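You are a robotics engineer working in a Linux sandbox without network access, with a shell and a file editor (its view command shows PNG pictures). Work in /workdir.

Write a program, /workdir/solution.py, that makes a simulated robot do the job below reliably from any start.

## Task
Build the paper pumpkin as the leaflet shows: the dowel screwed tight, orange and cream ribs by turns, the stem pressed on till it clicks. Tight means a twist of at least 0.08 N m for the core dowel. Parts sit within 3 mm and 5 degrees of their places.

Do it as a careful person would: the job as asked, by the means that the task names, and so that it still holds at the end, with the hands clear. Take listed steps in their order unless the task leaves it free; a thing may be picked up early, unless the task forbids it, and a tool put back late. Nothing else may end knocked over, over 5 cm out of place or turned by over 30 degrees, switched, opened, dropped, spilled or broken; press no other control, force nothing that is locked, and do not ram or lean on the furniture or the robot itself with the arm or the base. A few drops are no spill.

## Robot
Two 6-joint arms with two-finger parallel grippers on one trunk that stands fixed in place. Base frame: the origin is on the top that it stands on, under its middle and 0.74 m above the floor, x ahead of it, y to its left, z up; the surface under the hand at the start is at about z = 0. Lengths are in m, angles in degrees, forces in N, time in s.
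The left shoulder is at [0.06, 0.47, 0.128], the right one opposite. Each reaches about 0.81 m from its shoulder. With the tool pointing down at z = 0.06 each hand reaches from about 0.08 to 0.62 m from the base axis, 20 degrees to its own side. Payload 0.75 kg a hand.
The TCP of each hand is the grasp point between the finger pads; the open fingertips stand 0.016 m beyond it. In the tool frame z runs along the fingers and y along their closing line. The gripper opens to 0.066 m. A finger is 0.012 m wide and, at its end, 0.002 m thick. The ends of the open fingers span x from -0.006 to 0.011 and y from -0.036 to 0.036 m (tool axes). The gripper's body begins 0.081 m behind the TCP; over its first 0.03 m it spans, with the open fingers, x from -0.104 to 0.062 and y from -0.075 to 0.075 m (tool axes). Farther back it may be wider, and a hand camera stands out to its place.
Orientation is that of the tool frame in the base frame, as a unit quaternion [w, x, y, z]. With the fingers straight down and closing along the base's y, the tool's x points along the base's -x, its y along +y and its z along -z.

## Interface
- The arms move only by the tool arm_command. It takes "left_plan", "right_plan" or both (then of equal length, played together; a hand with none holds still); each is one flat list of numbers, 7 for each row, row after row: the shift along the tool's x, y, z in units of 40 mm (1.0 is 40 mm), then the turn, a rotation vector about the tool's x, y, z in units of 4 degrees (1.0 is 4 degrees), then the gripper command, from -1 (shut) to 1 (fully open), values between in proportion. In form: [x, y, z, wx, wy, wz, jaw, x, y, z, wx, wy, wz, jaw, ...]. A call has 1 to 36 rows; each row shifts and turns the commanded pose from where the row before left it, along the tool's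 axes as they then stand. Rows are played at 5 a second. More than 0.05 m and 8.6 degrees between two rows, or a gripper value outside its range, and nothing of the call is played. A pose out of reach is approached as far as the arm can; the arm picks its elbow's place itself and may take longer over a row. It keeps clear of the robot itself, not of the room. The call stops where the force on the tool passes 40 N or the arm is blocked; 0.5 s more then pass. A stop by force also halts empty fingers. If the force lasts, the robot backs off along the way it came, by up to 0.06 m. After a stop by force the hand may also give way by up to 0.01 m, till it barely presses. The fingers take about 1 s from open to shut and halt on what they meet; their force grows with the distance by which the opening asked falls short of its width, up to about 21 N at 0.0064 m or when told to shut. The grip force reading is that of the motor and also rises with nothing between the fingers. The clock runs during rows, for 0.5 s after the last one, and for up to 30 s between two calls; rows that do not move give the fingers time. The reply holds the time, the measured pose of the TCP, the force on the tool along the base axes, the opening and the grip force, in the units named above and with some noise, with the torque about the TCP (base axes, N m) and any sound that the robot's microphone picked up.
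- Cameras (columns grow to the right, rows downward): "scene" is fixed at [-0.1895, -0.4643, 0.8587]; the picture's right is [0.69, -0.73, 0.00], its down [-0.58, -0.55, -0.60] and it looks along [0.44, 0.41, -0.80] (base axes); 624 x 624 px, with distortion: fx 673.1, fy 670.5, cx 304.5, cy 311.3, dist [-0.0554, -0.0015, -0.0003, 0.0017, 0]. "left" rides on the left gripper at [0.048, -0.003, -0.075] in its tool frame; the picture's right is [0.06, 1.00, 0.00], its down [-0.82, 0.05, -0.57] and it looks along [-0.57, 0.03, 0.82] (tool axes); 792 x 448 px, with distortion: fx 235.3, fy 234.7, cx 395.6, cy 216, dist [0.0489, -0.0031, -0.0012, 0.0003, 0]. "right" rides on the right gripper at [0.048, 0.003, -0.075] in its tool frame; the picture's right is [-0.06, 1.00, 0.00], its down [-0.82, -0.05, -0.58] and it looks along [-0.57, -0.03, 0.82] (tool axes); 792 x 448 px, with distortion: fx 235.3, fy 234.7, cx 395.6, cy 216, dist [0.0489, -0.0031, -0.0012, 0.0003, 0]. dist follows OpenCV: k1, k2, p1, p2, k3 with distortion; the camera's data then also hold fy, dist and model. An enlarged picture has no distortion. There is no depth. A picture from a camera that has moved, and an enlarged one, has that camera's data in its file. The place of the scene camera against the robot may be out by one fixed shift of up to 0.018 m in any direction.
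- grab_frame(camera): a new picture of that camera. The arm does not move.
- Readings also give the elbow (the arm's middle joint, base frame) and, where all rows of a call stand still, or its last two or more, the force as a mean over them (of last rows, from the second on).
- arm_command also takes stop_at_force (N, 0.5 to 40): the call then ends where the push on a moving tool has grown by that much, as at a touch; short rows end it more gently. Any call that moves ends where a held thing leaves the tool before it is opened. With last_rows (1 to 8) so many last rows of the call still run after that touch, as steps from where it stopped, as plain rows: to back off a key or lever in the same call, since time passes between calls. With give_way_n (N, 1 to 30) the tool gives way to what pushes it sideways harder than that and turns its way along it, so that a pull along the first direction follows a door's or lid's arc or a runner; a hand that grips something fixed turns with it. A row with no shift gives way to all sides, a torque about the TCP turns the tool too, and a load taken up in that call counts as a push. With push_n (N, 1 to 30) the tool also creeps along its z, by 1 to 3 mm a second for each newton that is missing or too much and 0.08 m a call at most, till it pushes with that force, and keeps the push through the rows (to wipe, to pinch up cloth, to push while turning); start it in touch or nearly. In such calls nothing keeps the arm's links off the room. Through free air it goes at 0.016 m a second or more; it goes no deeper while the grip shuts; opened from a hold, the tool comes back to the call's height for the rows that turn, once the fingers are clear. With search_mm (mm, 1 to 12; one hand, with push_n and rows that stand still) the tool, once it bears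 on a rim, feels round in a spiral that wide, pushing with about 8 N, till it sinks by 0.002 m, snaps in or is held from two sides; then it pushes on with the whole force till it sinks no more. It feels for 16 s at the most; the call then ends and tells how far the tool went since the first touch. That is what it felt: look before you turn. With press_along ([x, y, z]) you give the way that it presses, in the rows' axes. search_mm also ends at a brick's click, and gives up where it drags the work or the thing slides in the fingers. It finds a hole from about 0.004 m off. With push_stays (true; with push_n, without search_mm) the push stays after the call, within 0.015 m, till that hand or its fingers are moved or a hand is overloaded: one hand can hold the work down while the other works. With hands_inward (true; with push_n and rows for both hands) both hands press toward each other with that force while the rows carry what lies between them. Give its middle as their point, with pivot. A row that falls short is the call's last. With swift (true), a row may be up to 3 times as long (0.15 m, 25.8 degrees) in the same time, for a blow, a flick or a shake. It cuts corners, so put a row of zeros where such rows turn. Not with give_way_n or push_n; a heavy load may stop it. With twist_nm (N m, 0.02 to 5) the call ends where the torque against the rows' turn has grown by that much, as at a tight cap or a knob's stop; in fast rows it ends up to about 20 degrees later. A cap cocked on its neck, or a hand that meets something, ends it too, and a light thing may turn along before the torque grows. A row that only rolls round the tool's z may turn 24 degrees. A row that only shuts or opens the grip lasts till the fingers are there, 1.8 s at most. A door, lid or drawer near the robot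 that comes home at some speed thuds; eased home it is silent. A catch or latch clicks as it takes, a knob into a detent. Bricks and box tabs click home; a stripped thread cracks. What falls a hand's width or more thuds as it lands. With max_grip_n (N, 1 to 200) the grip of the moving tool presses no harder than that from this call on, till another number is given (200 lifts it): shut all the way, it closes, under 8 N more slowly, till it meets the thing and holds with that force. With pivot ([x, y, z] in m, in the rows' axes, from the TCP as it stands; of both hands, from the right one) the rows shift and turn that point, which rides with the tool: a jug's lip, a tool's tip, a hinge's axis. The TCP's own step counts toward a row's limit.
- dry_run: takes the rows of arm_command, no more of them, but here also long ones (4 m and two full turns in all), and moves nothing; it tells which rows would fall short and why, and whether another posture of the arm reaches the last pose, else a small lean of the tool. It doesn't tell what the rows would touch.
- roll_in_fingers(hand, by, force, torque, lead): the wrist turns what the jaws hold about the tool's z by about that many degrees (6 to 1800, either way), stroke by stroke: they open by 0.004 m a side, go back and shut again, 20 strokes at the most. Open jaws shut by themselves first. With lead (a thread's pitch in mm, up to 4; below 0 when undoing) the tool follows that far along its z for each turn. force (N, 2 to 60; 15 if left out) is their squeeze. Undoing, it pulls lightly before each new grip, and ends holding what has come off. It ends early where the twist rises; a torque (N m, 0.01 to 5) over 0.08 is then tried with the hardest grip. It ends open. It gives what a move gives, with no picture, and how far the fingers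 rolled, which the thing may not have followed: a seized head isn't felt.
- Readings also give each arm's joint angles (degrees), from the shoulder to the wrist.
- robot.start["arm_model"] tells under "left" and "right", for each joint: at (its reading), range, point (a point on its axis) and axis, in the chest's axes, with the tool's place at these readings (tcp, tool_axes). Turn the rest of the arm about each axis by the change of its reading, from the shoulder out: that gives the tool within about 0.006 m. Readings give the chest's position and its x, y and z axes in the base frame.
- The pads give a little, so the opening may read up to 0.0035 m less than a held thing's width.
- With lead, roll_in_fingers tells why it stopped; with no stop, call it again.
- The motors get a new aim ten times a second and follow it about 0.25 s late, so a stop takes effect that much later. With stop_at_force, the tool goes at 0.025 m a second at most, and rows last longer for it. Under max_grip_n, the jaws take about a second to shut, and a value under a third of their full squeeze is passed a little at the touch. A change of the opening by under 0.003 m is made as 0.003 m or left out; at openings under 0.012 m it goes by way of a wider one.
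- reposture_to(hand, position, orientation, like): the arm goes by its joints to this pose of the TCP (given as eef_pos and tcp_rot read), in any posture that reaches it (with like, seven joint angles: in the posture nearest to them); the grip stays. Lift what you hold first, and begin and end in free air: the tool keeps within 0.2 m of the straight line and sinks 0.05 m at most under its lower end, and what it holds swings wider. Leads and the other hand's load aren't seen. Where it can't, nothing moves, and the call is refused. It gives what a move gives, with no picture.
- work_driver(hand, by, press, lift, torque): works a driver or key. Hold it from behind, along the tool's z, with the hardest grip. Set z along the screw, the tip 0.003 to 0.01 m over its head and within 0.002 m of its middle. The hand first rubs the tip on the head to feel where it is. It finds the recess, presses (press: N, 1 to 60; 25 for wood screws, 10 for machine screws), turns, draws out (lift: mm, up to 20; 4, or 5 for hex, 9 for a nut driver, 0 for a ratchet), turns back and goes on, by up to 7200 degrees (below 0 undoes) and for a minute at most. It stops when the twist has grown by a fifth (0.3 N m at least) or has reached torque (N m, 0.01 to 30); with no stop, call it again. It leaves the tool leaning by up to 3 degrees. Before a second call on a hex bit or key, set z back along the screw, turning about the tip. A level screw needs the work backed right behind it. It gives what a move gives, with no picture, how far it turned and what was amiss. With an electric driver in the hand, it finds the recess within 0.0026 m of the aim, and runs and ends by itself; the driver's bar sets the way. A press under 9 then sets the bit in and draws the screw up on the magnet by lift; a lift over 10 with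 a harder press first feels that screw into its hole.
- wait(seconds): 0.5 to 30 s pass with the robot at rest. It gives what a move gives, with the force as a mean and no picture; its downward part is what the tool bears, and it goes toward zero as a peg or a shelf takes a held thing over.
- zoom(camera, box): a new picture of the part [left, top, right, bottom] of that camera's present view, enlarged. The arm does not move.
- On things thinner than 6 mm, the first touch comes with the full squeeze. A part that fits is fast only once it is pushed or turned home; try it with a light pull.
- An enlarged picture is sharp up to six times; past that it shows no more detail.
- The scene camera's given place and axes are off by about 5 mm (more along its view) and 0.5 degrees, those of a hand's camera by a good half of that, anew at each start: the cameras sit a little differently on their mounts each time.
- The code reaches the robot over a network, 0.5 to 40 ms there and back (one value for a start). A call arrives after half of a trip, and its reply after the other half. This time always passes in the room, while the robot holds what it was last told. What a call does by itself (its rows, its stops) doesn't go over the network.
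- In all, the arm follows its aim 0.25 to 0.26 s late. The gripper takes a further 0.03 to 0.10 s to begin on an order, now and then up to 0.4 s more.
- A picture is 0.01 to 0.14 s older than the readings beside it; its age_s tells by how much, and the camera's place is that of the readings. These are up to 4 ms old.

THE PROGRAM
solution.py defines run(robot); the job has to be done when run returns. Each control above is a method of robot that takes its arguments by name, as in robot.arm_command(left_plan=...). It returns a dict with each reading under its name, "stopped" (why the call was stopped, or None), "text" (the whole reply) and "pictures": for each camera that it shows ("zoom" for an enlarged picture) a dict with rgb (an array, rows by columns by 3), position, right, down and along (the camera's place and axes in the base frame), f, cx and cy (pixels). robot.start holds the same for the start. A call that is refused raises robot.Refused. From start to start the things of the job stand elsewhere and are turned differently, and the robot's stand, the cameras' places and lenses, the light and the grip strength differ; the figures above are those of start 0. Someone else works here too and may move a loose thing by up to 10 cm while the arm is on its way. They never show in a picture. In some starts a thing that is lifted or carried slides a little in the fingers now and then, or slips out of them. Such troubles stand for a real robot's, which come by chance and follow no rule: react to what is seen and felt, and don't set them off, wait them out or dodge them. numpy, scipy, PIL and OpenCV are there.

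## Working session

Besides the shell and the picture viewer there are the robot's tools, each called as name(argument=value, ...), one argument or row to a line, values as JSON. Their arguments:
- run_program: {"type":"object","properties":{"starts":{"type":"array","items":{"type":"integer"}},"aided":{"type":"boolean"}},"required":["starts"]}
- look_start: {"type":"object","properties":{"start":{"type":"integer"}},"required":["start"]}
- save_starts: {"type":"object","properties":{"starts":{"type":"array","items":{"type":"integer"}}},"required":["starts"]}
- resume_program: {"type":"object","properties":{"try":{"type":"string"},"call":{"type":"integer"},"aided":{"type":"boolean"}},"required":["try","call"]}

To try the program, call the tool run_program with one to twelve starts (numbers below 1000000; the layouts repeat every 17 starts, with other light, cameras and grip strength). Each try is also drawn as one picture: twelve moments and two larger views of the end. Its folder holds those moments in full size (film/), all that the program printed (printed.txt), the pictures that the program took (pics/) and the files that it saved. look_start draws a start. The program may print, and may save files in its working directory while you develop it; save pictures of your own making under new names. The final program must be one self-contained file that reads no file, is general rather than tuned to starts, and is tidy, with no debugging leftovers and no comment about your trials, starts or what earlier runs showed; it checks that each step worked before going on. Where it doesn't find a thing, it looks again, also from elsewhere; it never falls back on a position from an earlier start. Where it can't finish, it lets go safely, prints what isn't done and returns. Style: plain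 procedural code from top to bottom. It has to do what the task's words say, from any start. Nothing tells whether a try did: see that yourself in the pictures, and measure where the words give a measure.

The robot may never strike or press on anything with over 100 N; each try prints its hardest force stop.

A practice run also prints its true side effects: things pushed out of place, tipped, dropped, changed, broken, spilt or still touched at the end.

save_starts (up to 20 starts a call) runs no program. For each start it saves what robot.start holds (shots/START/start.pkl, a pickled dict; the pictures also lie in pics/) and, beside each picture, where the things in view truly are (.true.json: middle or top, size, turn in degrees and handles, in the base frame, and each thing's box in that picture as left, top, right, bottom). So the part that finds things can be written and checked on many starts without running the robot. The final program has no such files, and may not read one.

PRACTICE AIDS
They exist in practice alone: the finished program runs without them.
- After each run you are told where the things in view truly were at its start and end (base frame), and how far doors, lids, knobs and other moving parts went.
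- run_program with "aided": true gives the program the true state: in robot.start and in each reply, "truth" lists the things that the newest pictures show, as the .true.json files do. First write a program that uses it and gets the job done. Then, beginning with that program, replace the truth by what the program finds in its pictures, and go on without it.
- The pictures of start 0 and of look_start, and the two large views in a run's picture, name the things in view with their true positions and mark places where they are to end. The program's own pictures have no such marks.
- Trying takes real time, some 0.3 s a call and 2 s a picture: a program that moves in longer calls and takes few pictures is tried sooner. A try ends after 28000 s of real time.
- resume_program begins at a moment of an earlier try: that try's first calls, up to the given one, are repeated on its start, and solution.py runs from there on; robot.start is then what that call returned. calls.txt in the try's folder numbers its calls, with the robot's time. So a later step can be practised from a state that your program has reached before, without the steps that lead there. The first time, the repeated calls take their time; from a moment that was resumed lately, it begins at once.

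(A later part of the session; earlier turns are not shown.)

```bash
cd /workdir && wc -l src/*.py && cat src/a_base.py src/b_shapes.py src/c_world.py
```

```text
  106 src/a_base.py
  106 src/b_shapes.py
  102 src/c_world.py
  222 src/d_vision.py
  222 src/e_motion.py
  116 src/f_job.py
  874 total
"""Builds the paper pumpkin. Lengths are in mm; angles in degrees unless they are joint angles."""
import cv2
import numpy as np
from scipy.spatial import ConvexHull
from scipy.spatial.transform import Rotation

X, Y, Z = np.eye(3)
SAME = np.eye(4)
HANDS = {'left': 1, 'right': -1}
OTHER = {'left': 'right', 'right': 'left'}
RANDOM = np.random.default_rng(0)
norm = np.linalg.norm
inv = np.linalg.inv


class Trouble(Exception):
    """A step did not work."""


# ---------------------------------------------------------------- poses

def shift(x, y, z):
    pose = np.eye(4)
    pose[:3, 3] = x, y, z
    return pose


def turn(axis, degrees):
    pose = np.eye(4)
    pose[:3, :3] = cv2.Rodrigues(np.radians(degrees) * np.asarray(axis, float))[0]
    return pose


def motion(twists):
    """The pose, or poses, of [shift, rotation vector]."""
    poses = np.tile(SAME, twists.shape[:-1] + (1, 1))
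    poses[..., :3, :3] = Rotation.from_rotvec(twists[..., 3:]).as_matrix()
    poses[..., :3, 3] = twists[..., :3]
    return poses


def twist(pose):
    return np.r_[pose[:3, 3], Rotation.from_matrix(pose[:3, :3]).as_rotvec()]


def adjoint(pose):
    matrix = np.kron(np.eye(2), pose[:3, :3])
    matrix[:3, 3:] = np.cross(pose[:3, 3], pose[:3, :3].T).T
    return matrix


def apply(pose, points):
    return np.asarray(points, float) @ pose[:3, :3].T + pose[:3, 3]


def unit(vector):
    return vector / (norm(vector, axis=-1, keepdims=True) + 1e-12)


def bearing(vector):
    return np.degrees(np.arctan2(vector[1], vector[0]))


def tilt(pose):
    return np.degrees(np.arccos(np.clip(pose[2, 2], -1, 1)))


def wrap(degrees, period=360):
    return (degrees + period / 2) % period - period / 2


def about(point, rotation):
    return shift(*point) @ rotation @ shift(*-np.asarray(point))


# ---------------------------------------------------------------- arm geometry

AXES = (2, 1, 1, 0, 1, 0)
LOWEST = np.radians([-120, -40, 32, -85, 20, -167])
HIGHEST = np.radians([120, 68, 137, 85, 121, 167])
UPPER_ARM, FOREARM, TOOL = np.hypot(60, 300), 300, 199.8


def links(joints):
    """The poses of the six links and of the tool, from the shoulder."""
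    steps = (SAME, SAME, shift(60, 0, 300) @ turn(Y, -90), shift(FOREARM, 0, 0), SAME, SAME)
    poses = [SAME]
    for step, axis, angle in zip(steps, AXES, np.degrees(joints)):
        poses.append(poses[-1] @ step @ turn(SAME[axis, :3], angle))
    return poses[1:] + [poses[-1] @ shift(TOOL, 0, 0) @ turn(Y, 90)]


def joints_for(tool):
    """The joint angles for a tool pose given from the shoulder; out of reach, the arm is straight."""
    wrist = apply(tool, [0, 0, -TOOL])
    bend = np.arccos(np.clip((wrist @ wrist - UPPER_ARM ** 2 - FOREARM ** 2) / (2 * UPPER_ARM * FOREARM), -1, 1))
    crook = np.arctan2(60, 300)
    waist = np.arctan2(wrist[1], wrist[0])
    shoulder = (np.arctan2(norm(wrist[:2]), wrist[2]) - crook
                - np.arctan2(FOREARM * np.sin(bend), UPPER_ARM + FOREARM * np.cos(bend)))
    forearm = turn(Z, np.degrees(waist)) @ turn(Y, np.degrees(shoulder + bend + crook) - 90)
    rest = forearm.T @ tool @ turn(Y, -90)
    return np.array([waist, shoulder, bend + crook, np.arctan2(rest[1, 0], -rest[2, 0]),
                     np.arccos(np.clip(rest[0, 0], -1, 1)), np.arctan2(rest[0, 1], rest[0, 2])])


# ---------------------------------------------------------------- shapes
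# A shape is (edges, solids). A row of edges is a piece of an edge: its middle, its run,
# the normals of its two faces, and whether it is sharp. A solid is the planes of a convex body.

def edge(start, end, normal_a, normal_b, sharp=True):
    count = max(1, round(norm(end - start)))
    middles = start + (np.arange(count)[:, None] + .5) / count * (end - start)
    return np.c_[middles, np.tile([*(end - start) / count, *normal_a, *normal_b, sharp], (count, 1))]


def solid(points):
    return np.unique(ConvexHull(points).equations.round(4), axis=0)


def loft(rings, ends=(True, True)):
    """The body through a stack of outlines, each anticlockwise seen from the next."""
    rings = np.array(rings, float)
    ahead = np.roll(rings, -1, 1)
    sides = unit(np.cross((ahead - rings)[1:] + (ahead - rings)[:-1], rings[1:] - rings[:-1]))
    faces = [np.tile(-Z, (rings.shape[1], 1)), *sides, np.tile(Z, (rings.shape[1], 1))]
    drawn = [ends[0]] + [True] * (len(rings) - 2) + [ends[1]]
    rows = []
    for level, ring in enumerate(rings):
        for i, corner in enumerate(ring):
            below, above = faces[level][i], faces[level + 1][i]
            if drawn[level]:
                rows.append(edge(corner, ahead[level, i], below, above, below @ above < .75))
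            if level < len(sides):
                before = sides[level, i - 1]
                rows.append(edge(corner, rings[level + 1, i], before, above, before @ above < .75))
    return np.vstack(rows), [solid(np.vstack(rings[i:i + 2])) for i in range(len(sides))]


def prism(outline, bottom, top, ends=(True, True)):
    return loft([[(x, y, z) for x, y in outline] for z in (bottom, top)], ends)


def circle(radius, count=32):
    angles = np.arange(count) * 2 * np.pi / count
    return radius * np.c_[np.cos(angles), np.sin(angles)]


def rectangle(x0, x1, y0, y1):
    return [(x0, y0), (x1, y0), (x1, y1), (x0, y1)]


def box(x0, x1, y0, y1, z0, z1):
    return prism(rectangle(x0, x1, y0, y1), z0, z1)


def lathe(profile, ends=(True, True)):
    return loft([[(x, y, z) for x, y in circle(radius, 24)] for radius, z in profile], ends)


def mouth(outline, z, normal=Z):
    """The rim of a hole in a level face."""
    corners = np.array([(x, y, z) for x, y in outline], float)
    return np.vstack([edge(a, b, normal, normal) for a, b in zip(corners, np.roll(corners, -1, 0))]), []


def moved(pose, shape):
    edges = shape[0].copy()
    edges[:, :12] = (edges[:, :12].reshape(-1, 3) @ pose[:3, :3].T).reshape(-1, 12)
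    edges[:, :3] += pose[:3, 3]
    return edges, [planes @ inv(pose) for planes in shape[1]]


def join(*shapes):
    return np.vstack([edges for edges, _ in shapes]), [planes for _, solids in shapes for planes in solids]


PLINTH_TOP, RACK_TOP, STUD, TAB, SHOULDER, DOWEL, RING = 20, 18, 12, 13, 100.5, 132, 8
RIB_BODY = [(61.9, 0), (68.8, 1.9), (74.2, 6.2), (79.1, 11.2), (83, 16.8), (85.6, 21.2), (88.7, 29.1),
            (90.8, 37.1), (91.7, 45.3), (91.7, 51.7), (90.9, 58.1), (89.1, 66), (86.1, 73.4), (83.1, 79.1),
            (79.4, 84.3), (73.8, 90.1), (68.7, 94.1), (63, 97.3), (56.9, 99.5), (51, 100.7), (44, 101),
            (37.1, 100.3), (30.2, 98.7), (24.2, 96.3), (13.2, 88.2), (13.2, 0)]
RIB_TAB = [(23, 0), (23, -TAB), (52, -TAB), (52, 0)]
SLOT_MOUTH = mouth([(22.3, -1.85), (52.6, -1.85), (52.6, 1.85), (33, 1.85), (22.3, 0)], PLINTH_TOP)
BLADE = [(66.5, .7), (50.5, 10.7), (43.3, 19.1), (32.9, 16.1), (21.6, 20.1), (15.2, 9.9), (6.8, 7.4)]
BLADE = [(x, -y) for x, y in BLADE[::-1]] + BLADE
STEM = [(10, 0), (10, 11), (8.5, 24), (9.2, 33.7)]
SHAPES = {
    'plinth': join(prism(circle(62, 60), 0, PLINTH_TOP), lathe([(2.9, PLINTH_TOP), (2.9, PLINTH_TOP + STUD)]),
                   *[moved(turn(Z, 36 * i), SLOT_MOUTH) for i in range(10)]),
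    'rack': box(-110, 110, -110, 110, 0, RACK_TOP),
    'rib': moved(turn(X, 90), (prism(RIB_BODY + RIB_TAB, -1.5, 1.5)[0],
                               prism(RIB_BODY, -1.5, 1.5)[1] + prism(RIB_TAB, -1.5, 1.5)[1])),
    'dowel': join(lathe([(9, 0), (9, SHOULDER)]), lathe([(4, SHOULDER), (4, DOWEL - 3), (2.2, DOWEL)], (False, True))),
    'crown': (join(prism(circle(23.5 + 1.5 * np.cos(np.arange(60)[:, None] * np.pi / 3), 60), 0, RING),
                   mouth(circle(4.35), RING), mouth(circle(4.35), 0, -Z))[0], prism(circle(22.5, 20), 0, RING)[1]),
    'leaf': join(lathe([(10, 0), (10, RING)]), prism(BLADE, 5, 7), mouth(circle(4.3), RING), mouth(circle(4.3), 0, -Z)),
    'stem': join(lathe(STEM), mouth(circle(4.5), 0, -Z)),
    'leaflet': moved(turn(Y, 12), box(0, 150, -300, 200, -20, 350)),
    'pole': join(prism(circle(25, 8), 0, 700), prism(circle(58, 8), 0, 70)),
}
FINGER = join(loft([[(x, y, z) for x, y in outline] for outline, z in (
                  (rectangle(-23, 22, 4.7, 19), -39.5), (rectangle(-1, 10.5, 0, 2), 16))]),
              loft([[(x, y, z) for x, y in outline] for outline, z in (
                  (rectangle(-28, 25, 6, 28), -81), (rectangle(-30, 31, 6, 23), -55),
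                  (rectangle(-27, 29, 5, 21), -47), (rectangle(-23, 22, 4.7, 19), -39.5))]))
PALM = join(box(-27, 27, -75, 75, -112, -81), box(-30, 30, -26, 26, -225, -112), box(-110, -27, -24, 24, -142, -95))
TIP = np.array([4.7, 0, 16])
LENS = box(34, 64, -11, 11, -96, -68)
FOREARM_SHAPE = box(-20, FOREARM + 20, -40, 40, -28, 28)


# ---------------------------------------------------------------- what is known
# Each thing has a pose on its parent (None is the table). The arms' own errors (foot, joint
# zeros, camera mount) are kept in the same way, and one Kalman filter covers them all.

RIBS = {'left': [f'orange rib {i}' for i in range(1, 6)], 'right': [f'cream rib {i}' for i in range(1, 6)]}
LEAVES = ['leaf 1', 'leaf 2']
THINGS = ['plinth', 'left rack', 'right rack', 'dowel', *RIBS['left'], *RIBS['right'], 'crown', *LEAVES,
          'stem', 'leaflet', 'pole']
KIND = {name: next(word for word in name.split() if word in SHAPES) for name in THINGS}
BLOCKS = [hand + part for hand in HANDS for part in (' foot', ' zeros', '', ' camera')] + THINGS
SPAN = {name: slice(6 * i, 6 * i + 6) for i, name in enumerate(BLOCKS)}
COVARIANCE = np.zeros((6 * len(BLOCKS), 6 * len(BLOCKS)))
POSE, PARENT, ZEROS = {}, {}, {}
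ARM = {hand: {} for hand in HANDS}
LINK = {}


def loosen(name, doubt):
    """Adds to the doubt about a pose: mm along and degrees about its own three axes."""
    COVARIANCE[SPAN[name], SPAN[name]] += np.diag(np.r_[doubt[:3], np.radians(doubt[3:])] ** 2)


def assume(name, parent, pose, doubt):
    PARENT[name], POSE[name] = parent, pose
    COVARIANCE[SPAN[name]] = COVARIANCE[:, SPAN[name]] = 0
    loosen(name, doubt)


def forget(name):
    POSE.pop(name, None)
    PARENT.pop(name, None)


def children(parent):
    return [name for name in THINGS if name in POSE and PARENT[name] == parent]


def family(name):
    return [name] + [member for child in children(name) for member in family(child)]


def where(name, arms=ARM):
    if name is None:
        return SAME
    if name in HANDS:
        return POSE[name + ' foot'] @ links(arms[name]['joints'] + ZEROS[name])[-1] @ POSE[name]
    return where(PARENT[name], arms) @ POSE[name]


def sway(name, arms=ARM):
    """How a pose in the room follows each number of the filter."""
    if name is None:
        return np.zeros((6, len(COVARIANCE)))
    matrix = sway(PARENT[name], arms)
    matrix[:, SPAN[name]] = adjoint(where(name, arms))
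    if name in HANDS:
        poses = links(arms[name]['joints'] + ZEROS[name])
        matrix[:, SPAN[name + ' zeros']] = np.transpose(
            [adjoint(POSE[name + ' foot'] @ pose)[:, 3 + axis] for pose, axis in zip(poses, AXES)])
    return matrix


def relation(name, observer, arms=ARM):
    """The pose of one thing from another, and how it follows the filter, in the first one's axes."""
    pose = where(name, arms)
    return inv(where(observer, arms)) @ pose, adjoint(inv(pose)) @ (sway(name, arms) - sway(observer, arms))


def hand_parts(tool, width):
    return [(tool @ shift(0, width / 2, 0), FINGER),
            (tool @ np.diag([1, -1, 1, 1]) @ shift(0, width / 2, 0), FINGER), (tool, PALM), (tool, LENS)]


def arm_parts(hand, arms=ARM):
    forearm = POSE[hand + ' foot'] @ links(arms[hand]['joints'] + ZEROS[hand])[2]
    return hand_parts(where(hand, arms), arms[hand]['width']) + [(forearm, FOREARM_SHAPE)]


def thing_parts(names, arms=ARM):
    return [(where(name, arms), SHAPES[KIND[name]]) for name in names if name in POSE]


def solids_of(parts, grow=0):
    return [planes @ inv(pose) - [0, 0, 0, grow] for pose, (_, solids) in parts for planes in solids]


def points_of(parts, spacing=4):
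    return np.vstack([apply(pose, edges[edges[:, 12] > 0, :3][::spacing]) for pose, (edges, _) in parts])


def distance(points, solids):
    """About the least distance from the points to the solids; below 0 inside."""
    middle = (points.min(0) + points.max(0)) / 2
    half = points.max(0) - middle
    bounds = [(planes[:, :3] @ middle + planes[:, 3] - abs(planes[:, :3]) @ half).max() for planes in solids]
    least = 60
    for i in np.argsort(bounds):
        if bounds[i] < least:
            least = min(least, (solids[i][:, :3] @ points.T + solids[i][:, 3:]).max(0).min())
    return least
```

```bash
cd /workdir && cat src/d_vision.py src/e_motion.py
```

```text
# ---------------------------------------------------------------- seeing

def pixels(picture, points):
    """Where points, given in the camera's axes, lie in the picture."""
    return points[..., :2] / np.maximum(points[..., 2:], 1) * picture['f'] + [picture['cx'], picture['cy']]


def sample(image, spots):
    """The image at the given spots; zero outside it."""
    spots = np.float32(spots)
    values = cv2.remap(image, spots.reshape(len(spots), -1, 2), None, cv2.INTER_LINEAR)
    return values.reshape(spots.shape[:-1] + image.shape[2:])


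def photograph(hand, points=None, margin=12):
    """A picture of the hand's camera, enlarged so that it just holds the given points of the room."""
    lens = LINK['robot'].start['pictures'][hand]
    size = np.array(lens['rgb'].shape[1::-1])
    low, high = np.zeros(2), size
    if points is not None:
        spots = pixels(lens, apply(inv(where(hand + ' camera')), points))
        spread = (spots - size / 2) / lens['f']
        spots += spread * lens['f'] * lens['dist'][0] * (spread ** 2).sum(1, keepdims=True)
        low, high = np.clip(spots.min(0) - margin, 0, size), np.clip(spots.max(0) + margin, 0, size)
    half = size / 2 * max(((high - low) / size).max(), 1 / 6)
    middle = np.clip((low + high) / 2, half, size - half)
    reply = LINK['robot'].zoom(camera=hand, box=[int(value) for value in (*middle - half, *middle + half)])
    picture = dict(reply['pictures']['zoom'], hand=hand, arms={side: dict(ARM[side]) for side in HANDS})
    return develop(picture)


def develop(picture):
    """Adds the picture's slopes of brightness and colour, and what the fingers leave free of it."""
    smooth = cv2.GaussianBlur(np.float32(picture['rgb']), (0, 0), .8)
    tones = cv2.transform(smooth, np.float32([[.33, .33, .33], [1, -1, 0], [.5, .5, -1]]))
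    light = cv2.GaussianBlur(tones[..., 0], (0, 0), 5)[..., None] + 40
    picture['slopes'] = [cv2.Scharr(tones, -1, *way, scale=1 / 32) / light for way in ((1, 0), (0, 1))]
    hand = picture['hand']
    free = np.zeros(light.shape[:2], np.float32)
    free[3:-3, 3:-3] = 1
    for pose, (edges, _) in hand_parts(inv(POSE[hand + ' camera']), picture['arms'][hand]['width'])[:2]:
        for part in (edges[:, 2] > -40, edges[:, 2] < -39):
            outline = cv2.convexHull(np.int32(pixels(picture, apply(pose, edges[part, :3]))))
            cv2.fillConvexPoly(free, outline, 0)
    doubt = np.sqrt(COVARIANCE[SPAN[hand + ' camera'], SPAN[hand + ' camera']][:2, :2].trace())
    picture['free'] = cv2.erode(free, np.ones((int(picture['f'] * (.6 + doubt) / 45) + 3,) * 2))
    return picture


def grain(picture, blur):
    """The picture's edges as vectors at twice their angle, so that light and dark may swap."""
    if blur not in picture:
        across, down = picture['slopes']
        field = np.dstack([(across ** 2 - down ** 2).sum(2), 2 * (across * down).sum(2)])
        strength = norm(field, axis=2) + 1e-9
        field *= (np.clip((np.sqrt(strength) - .006) / .04, 0, 1) * picture['free'] / strength)[..., None]
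        for width in BLURS:
            picture[width] = cv2.GaussianBlur(field, (0, 0), width) * np.float32(np.hypot(1, width / 1.5))
    return picture[blur]


def hidden(eye, points, solids):
    """Which points lie behind one of the solids."""
    result = np.zeros(len(points), bool)
    for planes in solids:
        near, far = planes[:, :3] @ eye + planes[:, 3], points @ planes[:, :3].T + planes[:, 3]
        maybe = np.flatnonzero(~((near > 0) & (far > 0)).any(1))
        if len(maybe):
            far = far[maybe]
            crossing = near / (near - far + 1e-12)
            result[maybe] |= np.where(near > 0, crossing, 0).max(1) < np.where(far > 0, crossing, 1).min(1)
    return result


def edges_of(name):
    """A thing's edges; a rack is seen together with what stands in its slots."""
    standing = [child for child in children(name) if KIND[name] == 'rack' and KIND[child] in ('rib', 'dowel')]
    return join(SHAPES[KIND[name]], *[moved(POSE[child], SHAPES[KIND[child]]) for child in standing])[0]


def facing(edges, eye):
    """Which edges show from the eye, or from each of the eyes, if nothing is in the way."""
    first, second = (eye @ edges[:, k:k + 3].T > (edges[:, :3] * edges[:, k:k + 3]).sum(1) for k in (6, 9))
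    return (first != second) | (first & (edges[:, 12] > 0))


def outline_in(picture, name, most=400):
    """The edges of a thing that should show in the picture, evenly spaced."""
    arms, hand = picture['arms'], picture['hand']
    camera, pose = where(hand + ' camera', arms), where(name, arms)
    edges = edges_of(name)
    edges = edges[facing(edges, (inv(pose) @ camera)[:3, 3])]
    spots, ends = (pixels(picture, apply(inv(camera) @ pose, edges[:, :3] + k * edges[:, 3:6])) for k in (0, 1))
    lengths = np.cumsum(norm(ends - spots, axis=1) * (sample(picture['free'], spots) > .9))
    edges = edges[np.diff(lengths // max(3, lengths[-1] / most), prepend=0) > 0]
    solids = (solids_of(thing_parts(THINGS[:-2], arms), -.2) + solids_of(arm_parts(OTHER[hand], arms), 1))
    return edges[~hidden(camera[:3, 3], apply(pose, edges[:, :3]), solids)]


def edge_geometry(picture, view, edges):
    """Each edge's spot and normal in the picture, and how far a twist of the thing moves it along that."""
    points = apply(view, edges[:, :3])
    spots = pixels(picture, points)
    normals = unit(pixels(picture, points + .1 * edges[:, 3:6] @ view[:3, :3].T) - spots)[:, ::-1] * [1, -1]
    depth = np.maximum(points[:, 2:], 1)
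    pull = (np.c_[normals, -(normals * points[:, :2] / depth).sum(1)] * picture['f'] / depth) @ view[:3, :3]
    return spots, normals, np.c_[pull, np.cross(edges[:, :3], pull)]


def edges_near(picture, spots, normals, reach):
    """The offsets and strengths (0 to 1) of the four best edges across each spot."""
    steps = np.arange(-reach - 1, reach + 2)
    line = spots[:, None, None] + normals[:, None, None] * steps[:, None, None]
    line = line + (normals[:, ::-1] * [1, -1])[:, None, None] * np.array([[-1.5], [0], [1.5]])
    right, down = (sample(slope, line).mean(2) for slope in picture['slopes'])
    cos, sin = normals.T[:, :, None, None]
    across, along = norm(right * cos + down * sin, axis=2), norm(down * cos - right * sin, axis=2)
    before, here, after = across[:, :-2], across[:, 1:-1], across[:, 2:]
    strengths = np.where((here > before) & (here >= after), here - 1.5 * along[:, 1:-1], 0)
    offsets = steps[1:-1] + np.clip(.5 * (before - after) / np.minimum(before - 2 * here + after, -1e-9), -1, 1)
    best = np.argsort(-strengths, 1)[:, :4]
    return np.take_along_axis(offsets, best, 1), np.clip((np.take_along_axis(strengths, best, 1) - .004) / .03, 0, 1)


BLURS = (6, 3, 1.5)


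def likeness(picture, views, edges, blur):
    """How well the picture shows these edges, for each of many poses from the camera."""
    turns, shifts = np.float32(views[:, :3, :3]).transpose(0, 2, 1), np.float32(views[:, None, :3, 3])
    points, runs = np.float32(edges[:, :3]) @ turns + shifts, np.float32(edges[:, 3:6]) @ turns
    spots = pixels(picture, points)
    right, down = (runs[..., k] * points[..., 2] - runs[..., 2] * points[..., k] for k in (0, 1))
    field = sample(grain(picture, blur), spots)
    match = (field[..., 0] * (down ** 2 - right ** 2) - field[..., 1] * 2 * right * down) / (right ** 2 + down ** 2 + 1e-9)
    return (np.clip(match, 0, 1) + .2 * (1 - sample(picture['free'], spots))).mean(1)


def search(picture, name, edges, view, ways, sizes):
    """The likeliest pose from the camera among those that the doubt allows."""
    edges = edges[::len(edges) // 120 + 1]

    def merit(draws, blur):
        return np.concatenate([likeness(picture, view @ motion(part @ ways.T), edges, blur) - .003 * (part ** 2).sum(1)
                               for part in np.array_split(draws, len(draws) // 1000 + 1)])

    draws = RANDOM.normal(0, 1.2, (int(np.clip(150 * np.maximum(sizes / 3, 1).prod(), 300, 80000)), 6))
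    draws[0] = 0
    best = draws[np.argsort(-merit(draws, BLURS[0]))[:10 + len(draws) // 600]]
    for blur in np.repeat(BLURS, 3):
        draws = best[:, None] + RANDOM.normal(size=(len(best), 20, 6)) * np.minimum(.5, .5 * blur / sizes)
        draws[:, 0] = best
        merits = merit(draws.reshape(-1, 6), blur).reshape(len(best), -1)
        best = draws[np.arange(len(best)), merits.argmax(1)]
    return view @ motion(ways @ best[merits.max(1).argmax()])


def doubt_in(picture, name, edges):
    """The independent ways in which a thing may be off in the picture, and their sizes in pixels."""
    view, follows = relation(name, picture['hand'] + ' camera', picture['arms'])
    root = np.linalg.cholesky(follows @ COVARIANCE @ follows.T + 1e-10 * np.eye(6))
    _, sizes, ways = np.linalg.svd(edge_geometry(picture, view, edges)[2] @ root, full_matrices=False)
    return root @ ways.T, sizes / np.sqrt(len(edges)) + 1e-6


def correct(before, change):
    """Sets every pose to what it was, moved by the filter's change."""
    poses, zeros = before
    for name, step in zip(BLOCKS, motion(change.reshape(-1, 6))):
        if name in poses:
            POSE[name] = poses[name] @ step
    for hand in HANDS:
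        ZEROS[hand] = zeros[hand] + change[SPAN[hand + ' zeros']]


def track(picture, name, needed=.45):
    """Fits a thing to the picture. Gives the share of its edges that were found, or None if it is out of view.

    What is known changes only if that share is at least the needed one."""
    edges = outline_in(picture, name)
    if len(edges) < 20:
        return None
    camera, arms = picture['hand'] + ' camera', picture['arms']
    before, change = (dict(POSE), dict(ZEROS)), np.zeros(len(COVARIANCE))
    view, follows = relation(name, camera, arms)

    def step(weight, pull):
        gain = COVARIANCE @ follows.T @ inv(np.eye(6) + weight @ follows @ COVARIANCE @ follows.T)
        change[:] = gain @ (pull + weight @ follows @ change)
        correct(before, change)
        return gain @ weight @ follows, *relation(name, camera, arms)

    ways, sizes = doubt_in(picture, name, edges)
    if sizes[0] > 1.5:
        found = search(picture, name, edges, view, ways, sizes)
        rows = edge_geometry(picture, found, edges)[2]
        for _ in range(4):
            _, view, follows = step(rows.T @ rows / 30, rows.T @ rows / 30 @ twist(inv(view) @ found))
    for reach in (7, 4, 3):
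        edges = outline_in(picture, name)
        if len(edges) < 20:
            correct(before, 0 * change)
            return None
        spots, normals, rows = edge_geometry(picture, view, edges)
        noise = np.hypot(.5, .12 * norm(rows[:, :3], axis=1))
        offsets, strengths = edges_near(picture, spots, normals, reach)
        for width in (.8, .55, .4):
            gone = ((pixels(picture, apply(view, edges[:, :3])) - spots) * normals).sum(1)
            misses = offsets - gone[:, None]
            trust = strengths / (1 + (misses / (width * reach)) ** 2) ** 2
            chosen = np.arange(len(edges)), trust.argmax(1)
            weights = trust[chosen] / noise ** 2 / (1 + trust[chosen].sum() / 60)
            learnt, view, follows = step(rows.T * weights @ rows, rows.T @ (weights * misses[chosen]))
    share = np.mean((abs(misses[chosen]) < 2 * noise) & (strengths[chosen] > .1))
    if share >= needed:
        COVARIANCE[:] -= learnt @ COVARIANCE
        COVARIANCE[:] = (COVARIANCE + COVARIANCE.T) / 2
    else:
        correct(before, 0 * change)
    return share


# ---------------------------------------------------------------- moving

def shoulder(hand):
    return shift(60, 470 * HANDS[hand], 128)


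def reading(reply, hand):
    """The tool's pose from the shoulder, as the motors tell it."""
    pose = shift(*1000 * np.array(reply[hand + '_eef_pos']))
    pose[:3, :3] = Rotation.from_quat(np.roll(reply[hand + '_tcp_rot'], -1)).as_matrix()
    return inv(shoulder(hand)) @ pose


def note(reply):
    """Takes in the readings of a reply."""
    for hand in HANDS:
        ARM[hand].update(joints=joints_for(reading(reply, hand)), width=1000 * reply[hand + '_gripper_width'],
                         force=np.array(reply.get(hand + '_mean force', reply[hand + '_ft_force'])))
        assume(hand, hand + ' foot', SAME, (.2, .2, .2, .07, .07, .07))
    return reply


def posture(hand, tool):
    """The joint readings at which the tool truly has this pose in the room."""
    joints = joints_for(inv(POSE[hand + ' foot']) @ tool) - ZEROS[hand]
    return np.radians(wrap(np.degrees(joints)))


def tool_at(hand, joints):
    return POSE[hand + ' foot'] @ links(joints + ZEROS[hand])[-1]


def leeway(hand, tool):
    """How many degrees the joints stay short of their limits; below 0 the pose is out of reach."""
    joints = posture(hand, tool)
    return np.degrees(np.minimum(joints - LOWEST, HIGHEST - joints).min())


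def aim_of(hand):
    """The pose in the room that the hand was last told to take."""
    return tool_at(hand, joints_for(ARM[hand]['aim']))


def rebase(hand, reply):
    """Makes the arm aim at where it is, when its aim has been lost track of."""
    ARM[hand]['aim'] = reading(reply, hand)
    try:
        note(LINK['robot'].reposture_to(hand=hand, position=reply[hand + '_eef_pos'],
                                        orientation=reply[hand + '_tcp_rot'], like=reply[hand + '_joint angles']))
    except LINK['robot'].Refused:
        pass


def drive(hand, postures, **options):
    """Plays one row for each posture."""
    arm = ARM[hand]
    for first in range(0, len(postures), 36):
        rows, aim = [], arm['aim']
        for joints in postures[first:first + 36]:
            pose = links(joints)[-1]
            step, aim = twist(inv(aim) @ pose), pose
            rows += [*step[:3] / 40, *np.degrees(step[3:]) / 4, np.clip(arm['opening'] / 33 - 1, -1, 1)]
        reply = note(LINK['robot'].arm_command(**{hand + '_plan': [float(value) for value in rows]}, **options))
        arm['aim'] = aim
        if reply['stopped']:
            arm['aim'] = reading(reply, hand)
            raise Trouble(f'the {hand} arm {reply["stopped"]}')
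        if 'out of reach' in reply['text']:
            rebase(hand, reply)
            raise Trouble(f'the {hand} arm fell short')
    return reply


def paced(postures, pace):
    """Rows along a list of postures, at most about pace mm apart, easing in and out."""
    fine = np.vstack([np.linspace(a, b, 12, endpoint=False) for a, b in zip(postures, postures[1:])] + [postures[-1]])
    poses = [links(joints)[-1] for joints in fine]
    steps = np.array([twist(inv(a) @ b) for a, b in zip(poses, poses[1:])])
    costs = np.maximum(norm(steps[:, :3], axis=1) / pace, np.degrees(norm(steps[:, 3:], axis=1)) / min(7.5, pace))
    progress = np.r_[0, np.cumsum(costs + 1e-9)]
    count = int(np.ceil(progress[-1] + .9))
    strides = np.minimum(1, .5 * np.minimum(np.arange(count) + 1, count - np.arange(count)))
    marks = np.cumsum(strides) / strides.sum() * progress[-1]
    return list(np.transpose([np.interp(marks, progress, column) for column in fine.T]))


def surroundings(hand, ignore=(), extra=()):
    """The points and solids of all that this hand must not touch."""
    parts = thing_parts([name for name in THINGS if name not in family(hand) and name not in ignore])
    parts += arm_parts(OTHER[hand]) + list(extra)
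    room = [np.array([[0., 0, 1, -LINK['floor']]]), np.array([[0., 1, 0, 640]])]
    return points_of(parts, 6), solids_of(parts) + room


def clearance(hand, tool, around, width=None):
    """The room left round the hand, and what it holds, at a pose."""
    parts = hand_parts(tool, ARM[hand]['width'] if width is None else width)
    parts += [(tool @ POSE[name], SHAPES[KIND[name]]) for name in children(hand)]
    points = points_of(parts)
    near = around[0][((around[0] > points.min(0) - 30) & (around[0] < points.max(0) + 30)).all(1)]
    return min(distance(points, around[1]), distance(near, solids_of(parts)) if len(near) else 60)


def raised(hand, tool, height):
    """The pose that much higher, leaning toward the shoulder as far as the reach demands."""
    tool = shift(0, 0, height) @ tool
    hinge = unit(np.cross(tool[:3, 3] - shoulder(hand)[:3, 3], Z))
    for _ in range(40):
        joints = posture(hand, tool)
        if joints[2] > LOWEST[2] and joints[4] < HIGHEST[4]:
            break
        tool = about(apply(tool, [0, 0, 60]), turn(hinge, 1)) @ tool
    return tool


def room_along(hand, postures, around):
    """The least clearance on the way through these postures."""
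    room = 60
    for start, end in zip(postures, postures[1:]):
        way = np.linspace(start, end, 3 + int(np.max(abs(end - start) * [25, 25, 20, 15, 15, 6])))
        for joints in way[RANDOM.permutation(len(way))]:
            room = min(room, clearance(hand, tool_at(hand, joints), around))
            if room < 8:
                return room
    return room


def travel(hand, tool, pace=30):
    """Goes to a pose through free air: up as far as needed, across (if need be by a detour), and down."""
    around, here = surroundings(hand), where(hand)
    best = -np.inf, None
    for attempt in range(160):
        level = min(here[2, 3], tool[2, 3]) + 20 * (attempt % 16)
        up, down = ([posture(hand, raised(hand, end, height)) for height in np.linspace(0, max(level - end[2, 3], 0), 6)]
                    for end in (here, tool))
        detour = RANDOM.normal(0, (.1, .06, .06, .05, .05, 0)) * np.sqrt(attempt // 16)
        middle = np.clip((up[-1] + down[-1]) / 2 + detour, LOWEST, HIGHEST)
        room = room_along(hand, [up[-1], middle, down[-1]], around)
        if room > best[0] + 2:
            best = room, up[1:] + [middle] + down[::-1]
        if room > 22:
            break
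    if best[0] < 8:
        raise Trouble(f'the {hand} hand has no free way')
    postures = paced([joints_for(ARM[hand]['aim'])] + best[1], pace)
    drive(hand, postures + postures[-1:])


def steered(hand, tool, point, share):
    """The aim that takes the hand by this share of the way, for each of six directions, to a pose."""
    here, aim = where(hand), aim_of(hand)
    miss = np.r_[apply(tool, point) - apply(here, point), twist(tool @ inv(here))[3:]]
    return about(apply(aim, point), motion(miss * share)) @ aim


def glide(hand, tool, pace=8, point=(0, 0, 0), **options):
    """Goes straight to a pose, keeping the lead that the aim has over the soft arm."""
    postures = [posture(hand, steered(hand, tool, point, share)) for share in np.linspace(0, 1, 7)]
    return drive(hand, paced(postures, pace), **options)


def settle(hand, tool, point=(0, 0, 0), across=.7, height=1.5, tries=10):
    """Nudges a point of the hand into place; a small roll before each nudge frees the joints."""
    for _ in range(tries):
        miss = apply(tool, point) - apply(where(hand), point)
        skew = np.degrees(norm(twist(inv(where(hand)) @ tool)[3:]))
        if norm(miss[:2]) < across and abs(miss[2]) < height and skew < 1:
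            return True
        aim = steered(hand, tool, point, [.7, .7, .8 * (abs(miss[2]) > .7 * height)] + [.6 * (skew > .7)] * 3)
        drive(hand, [posture(hand, aim @ about(point, turn(Z, 1.5))), posture(hand, aim)])
    return False


def set_jaws(hand, opening, **options):
    ARM[hand]['opening'] = opening
    return drive(hand, [joints_for(ARM[hand]['aim'])], **options)


def viewpoint(hand, target, span, azimuth, slant, roll):
    """The tool pose that shows a point above the fingers, from that far off and that way."""
    sight = shift(*target) @ turn(Z, azimuth) @ turn(Y, slant) @ turn(Z, roll - azimuth) @ shift(0, 0, span) @ turn(Y, 180)
    return sight @ turn(Y, 11) @ shift(*-POSE[hand + ' camera'][:3, 3])


def vantage(hand, points, span, slants=(0, 20, 40), dislike=lambda azimuth, slant: slant / 40, extra=()):
    """The handiest free pose from which the hand's camera sees these points."""
    target, around = (points.min(0) + points.max(0)) / 2, surroundings(hand, extra=extra)
    screens = solids_of(thing_parts(THINGS) + arm_parts(OTHER[hand]) + list(extra), -.3)
    views = []
    for slant in slants:
        for azimuth in range(0, 360, 20) if slant else (0,):
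            eye = apply(viewpoint(hand, target, span, azimuth, slant, 0), POSE[hand + ' camera'][:3, 3])
            cost = dislike(azimuth, slant) + 5 * hidden(eye, points, screens).mean()
            for roll in range(0, 360, 30):
                tool = viewpoint(hand, target, span, azimuth, slant, roll)
                if leeway(hand, tool) > 3:
                    views.append((cost + .3 * abs(posture(hand, tool) - ARM[hand]['joints']).max(), len(views), tool))
    for _, _, tool in sorted(views):
        if clearance(hand, tool, around) > 30:
            return tool
    if span > 500:
        raise Trouble(f'the {hand} hand finds no place to look from')
    return vantage(hand, points, span * 1.25, {*slants, 30, 50}, dislike, extra)


def cloud(name, count=40):
    """Some points of a thing, in the room."""
    points = points_of(thing_parts([name]), 1)
    return points[::len(points) // count + 1]


def look(hand, *names, needed=.5):
    """Fits these things to one close picture. Gives for each the share of its edges found."""
    points = np.vstack([cloud(name) for name in names])
    picture = photograph(hand, np.vstack([points + 6 * way for way in (X, Y, Z, -X, -Y, -Z)]), 4)
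    return [track(picture, name, needed) for name in names]


def park(hand):
    travel(hand, shift(250, 400 * HANDS[hand], 260) @ turn(Y, 180))
```

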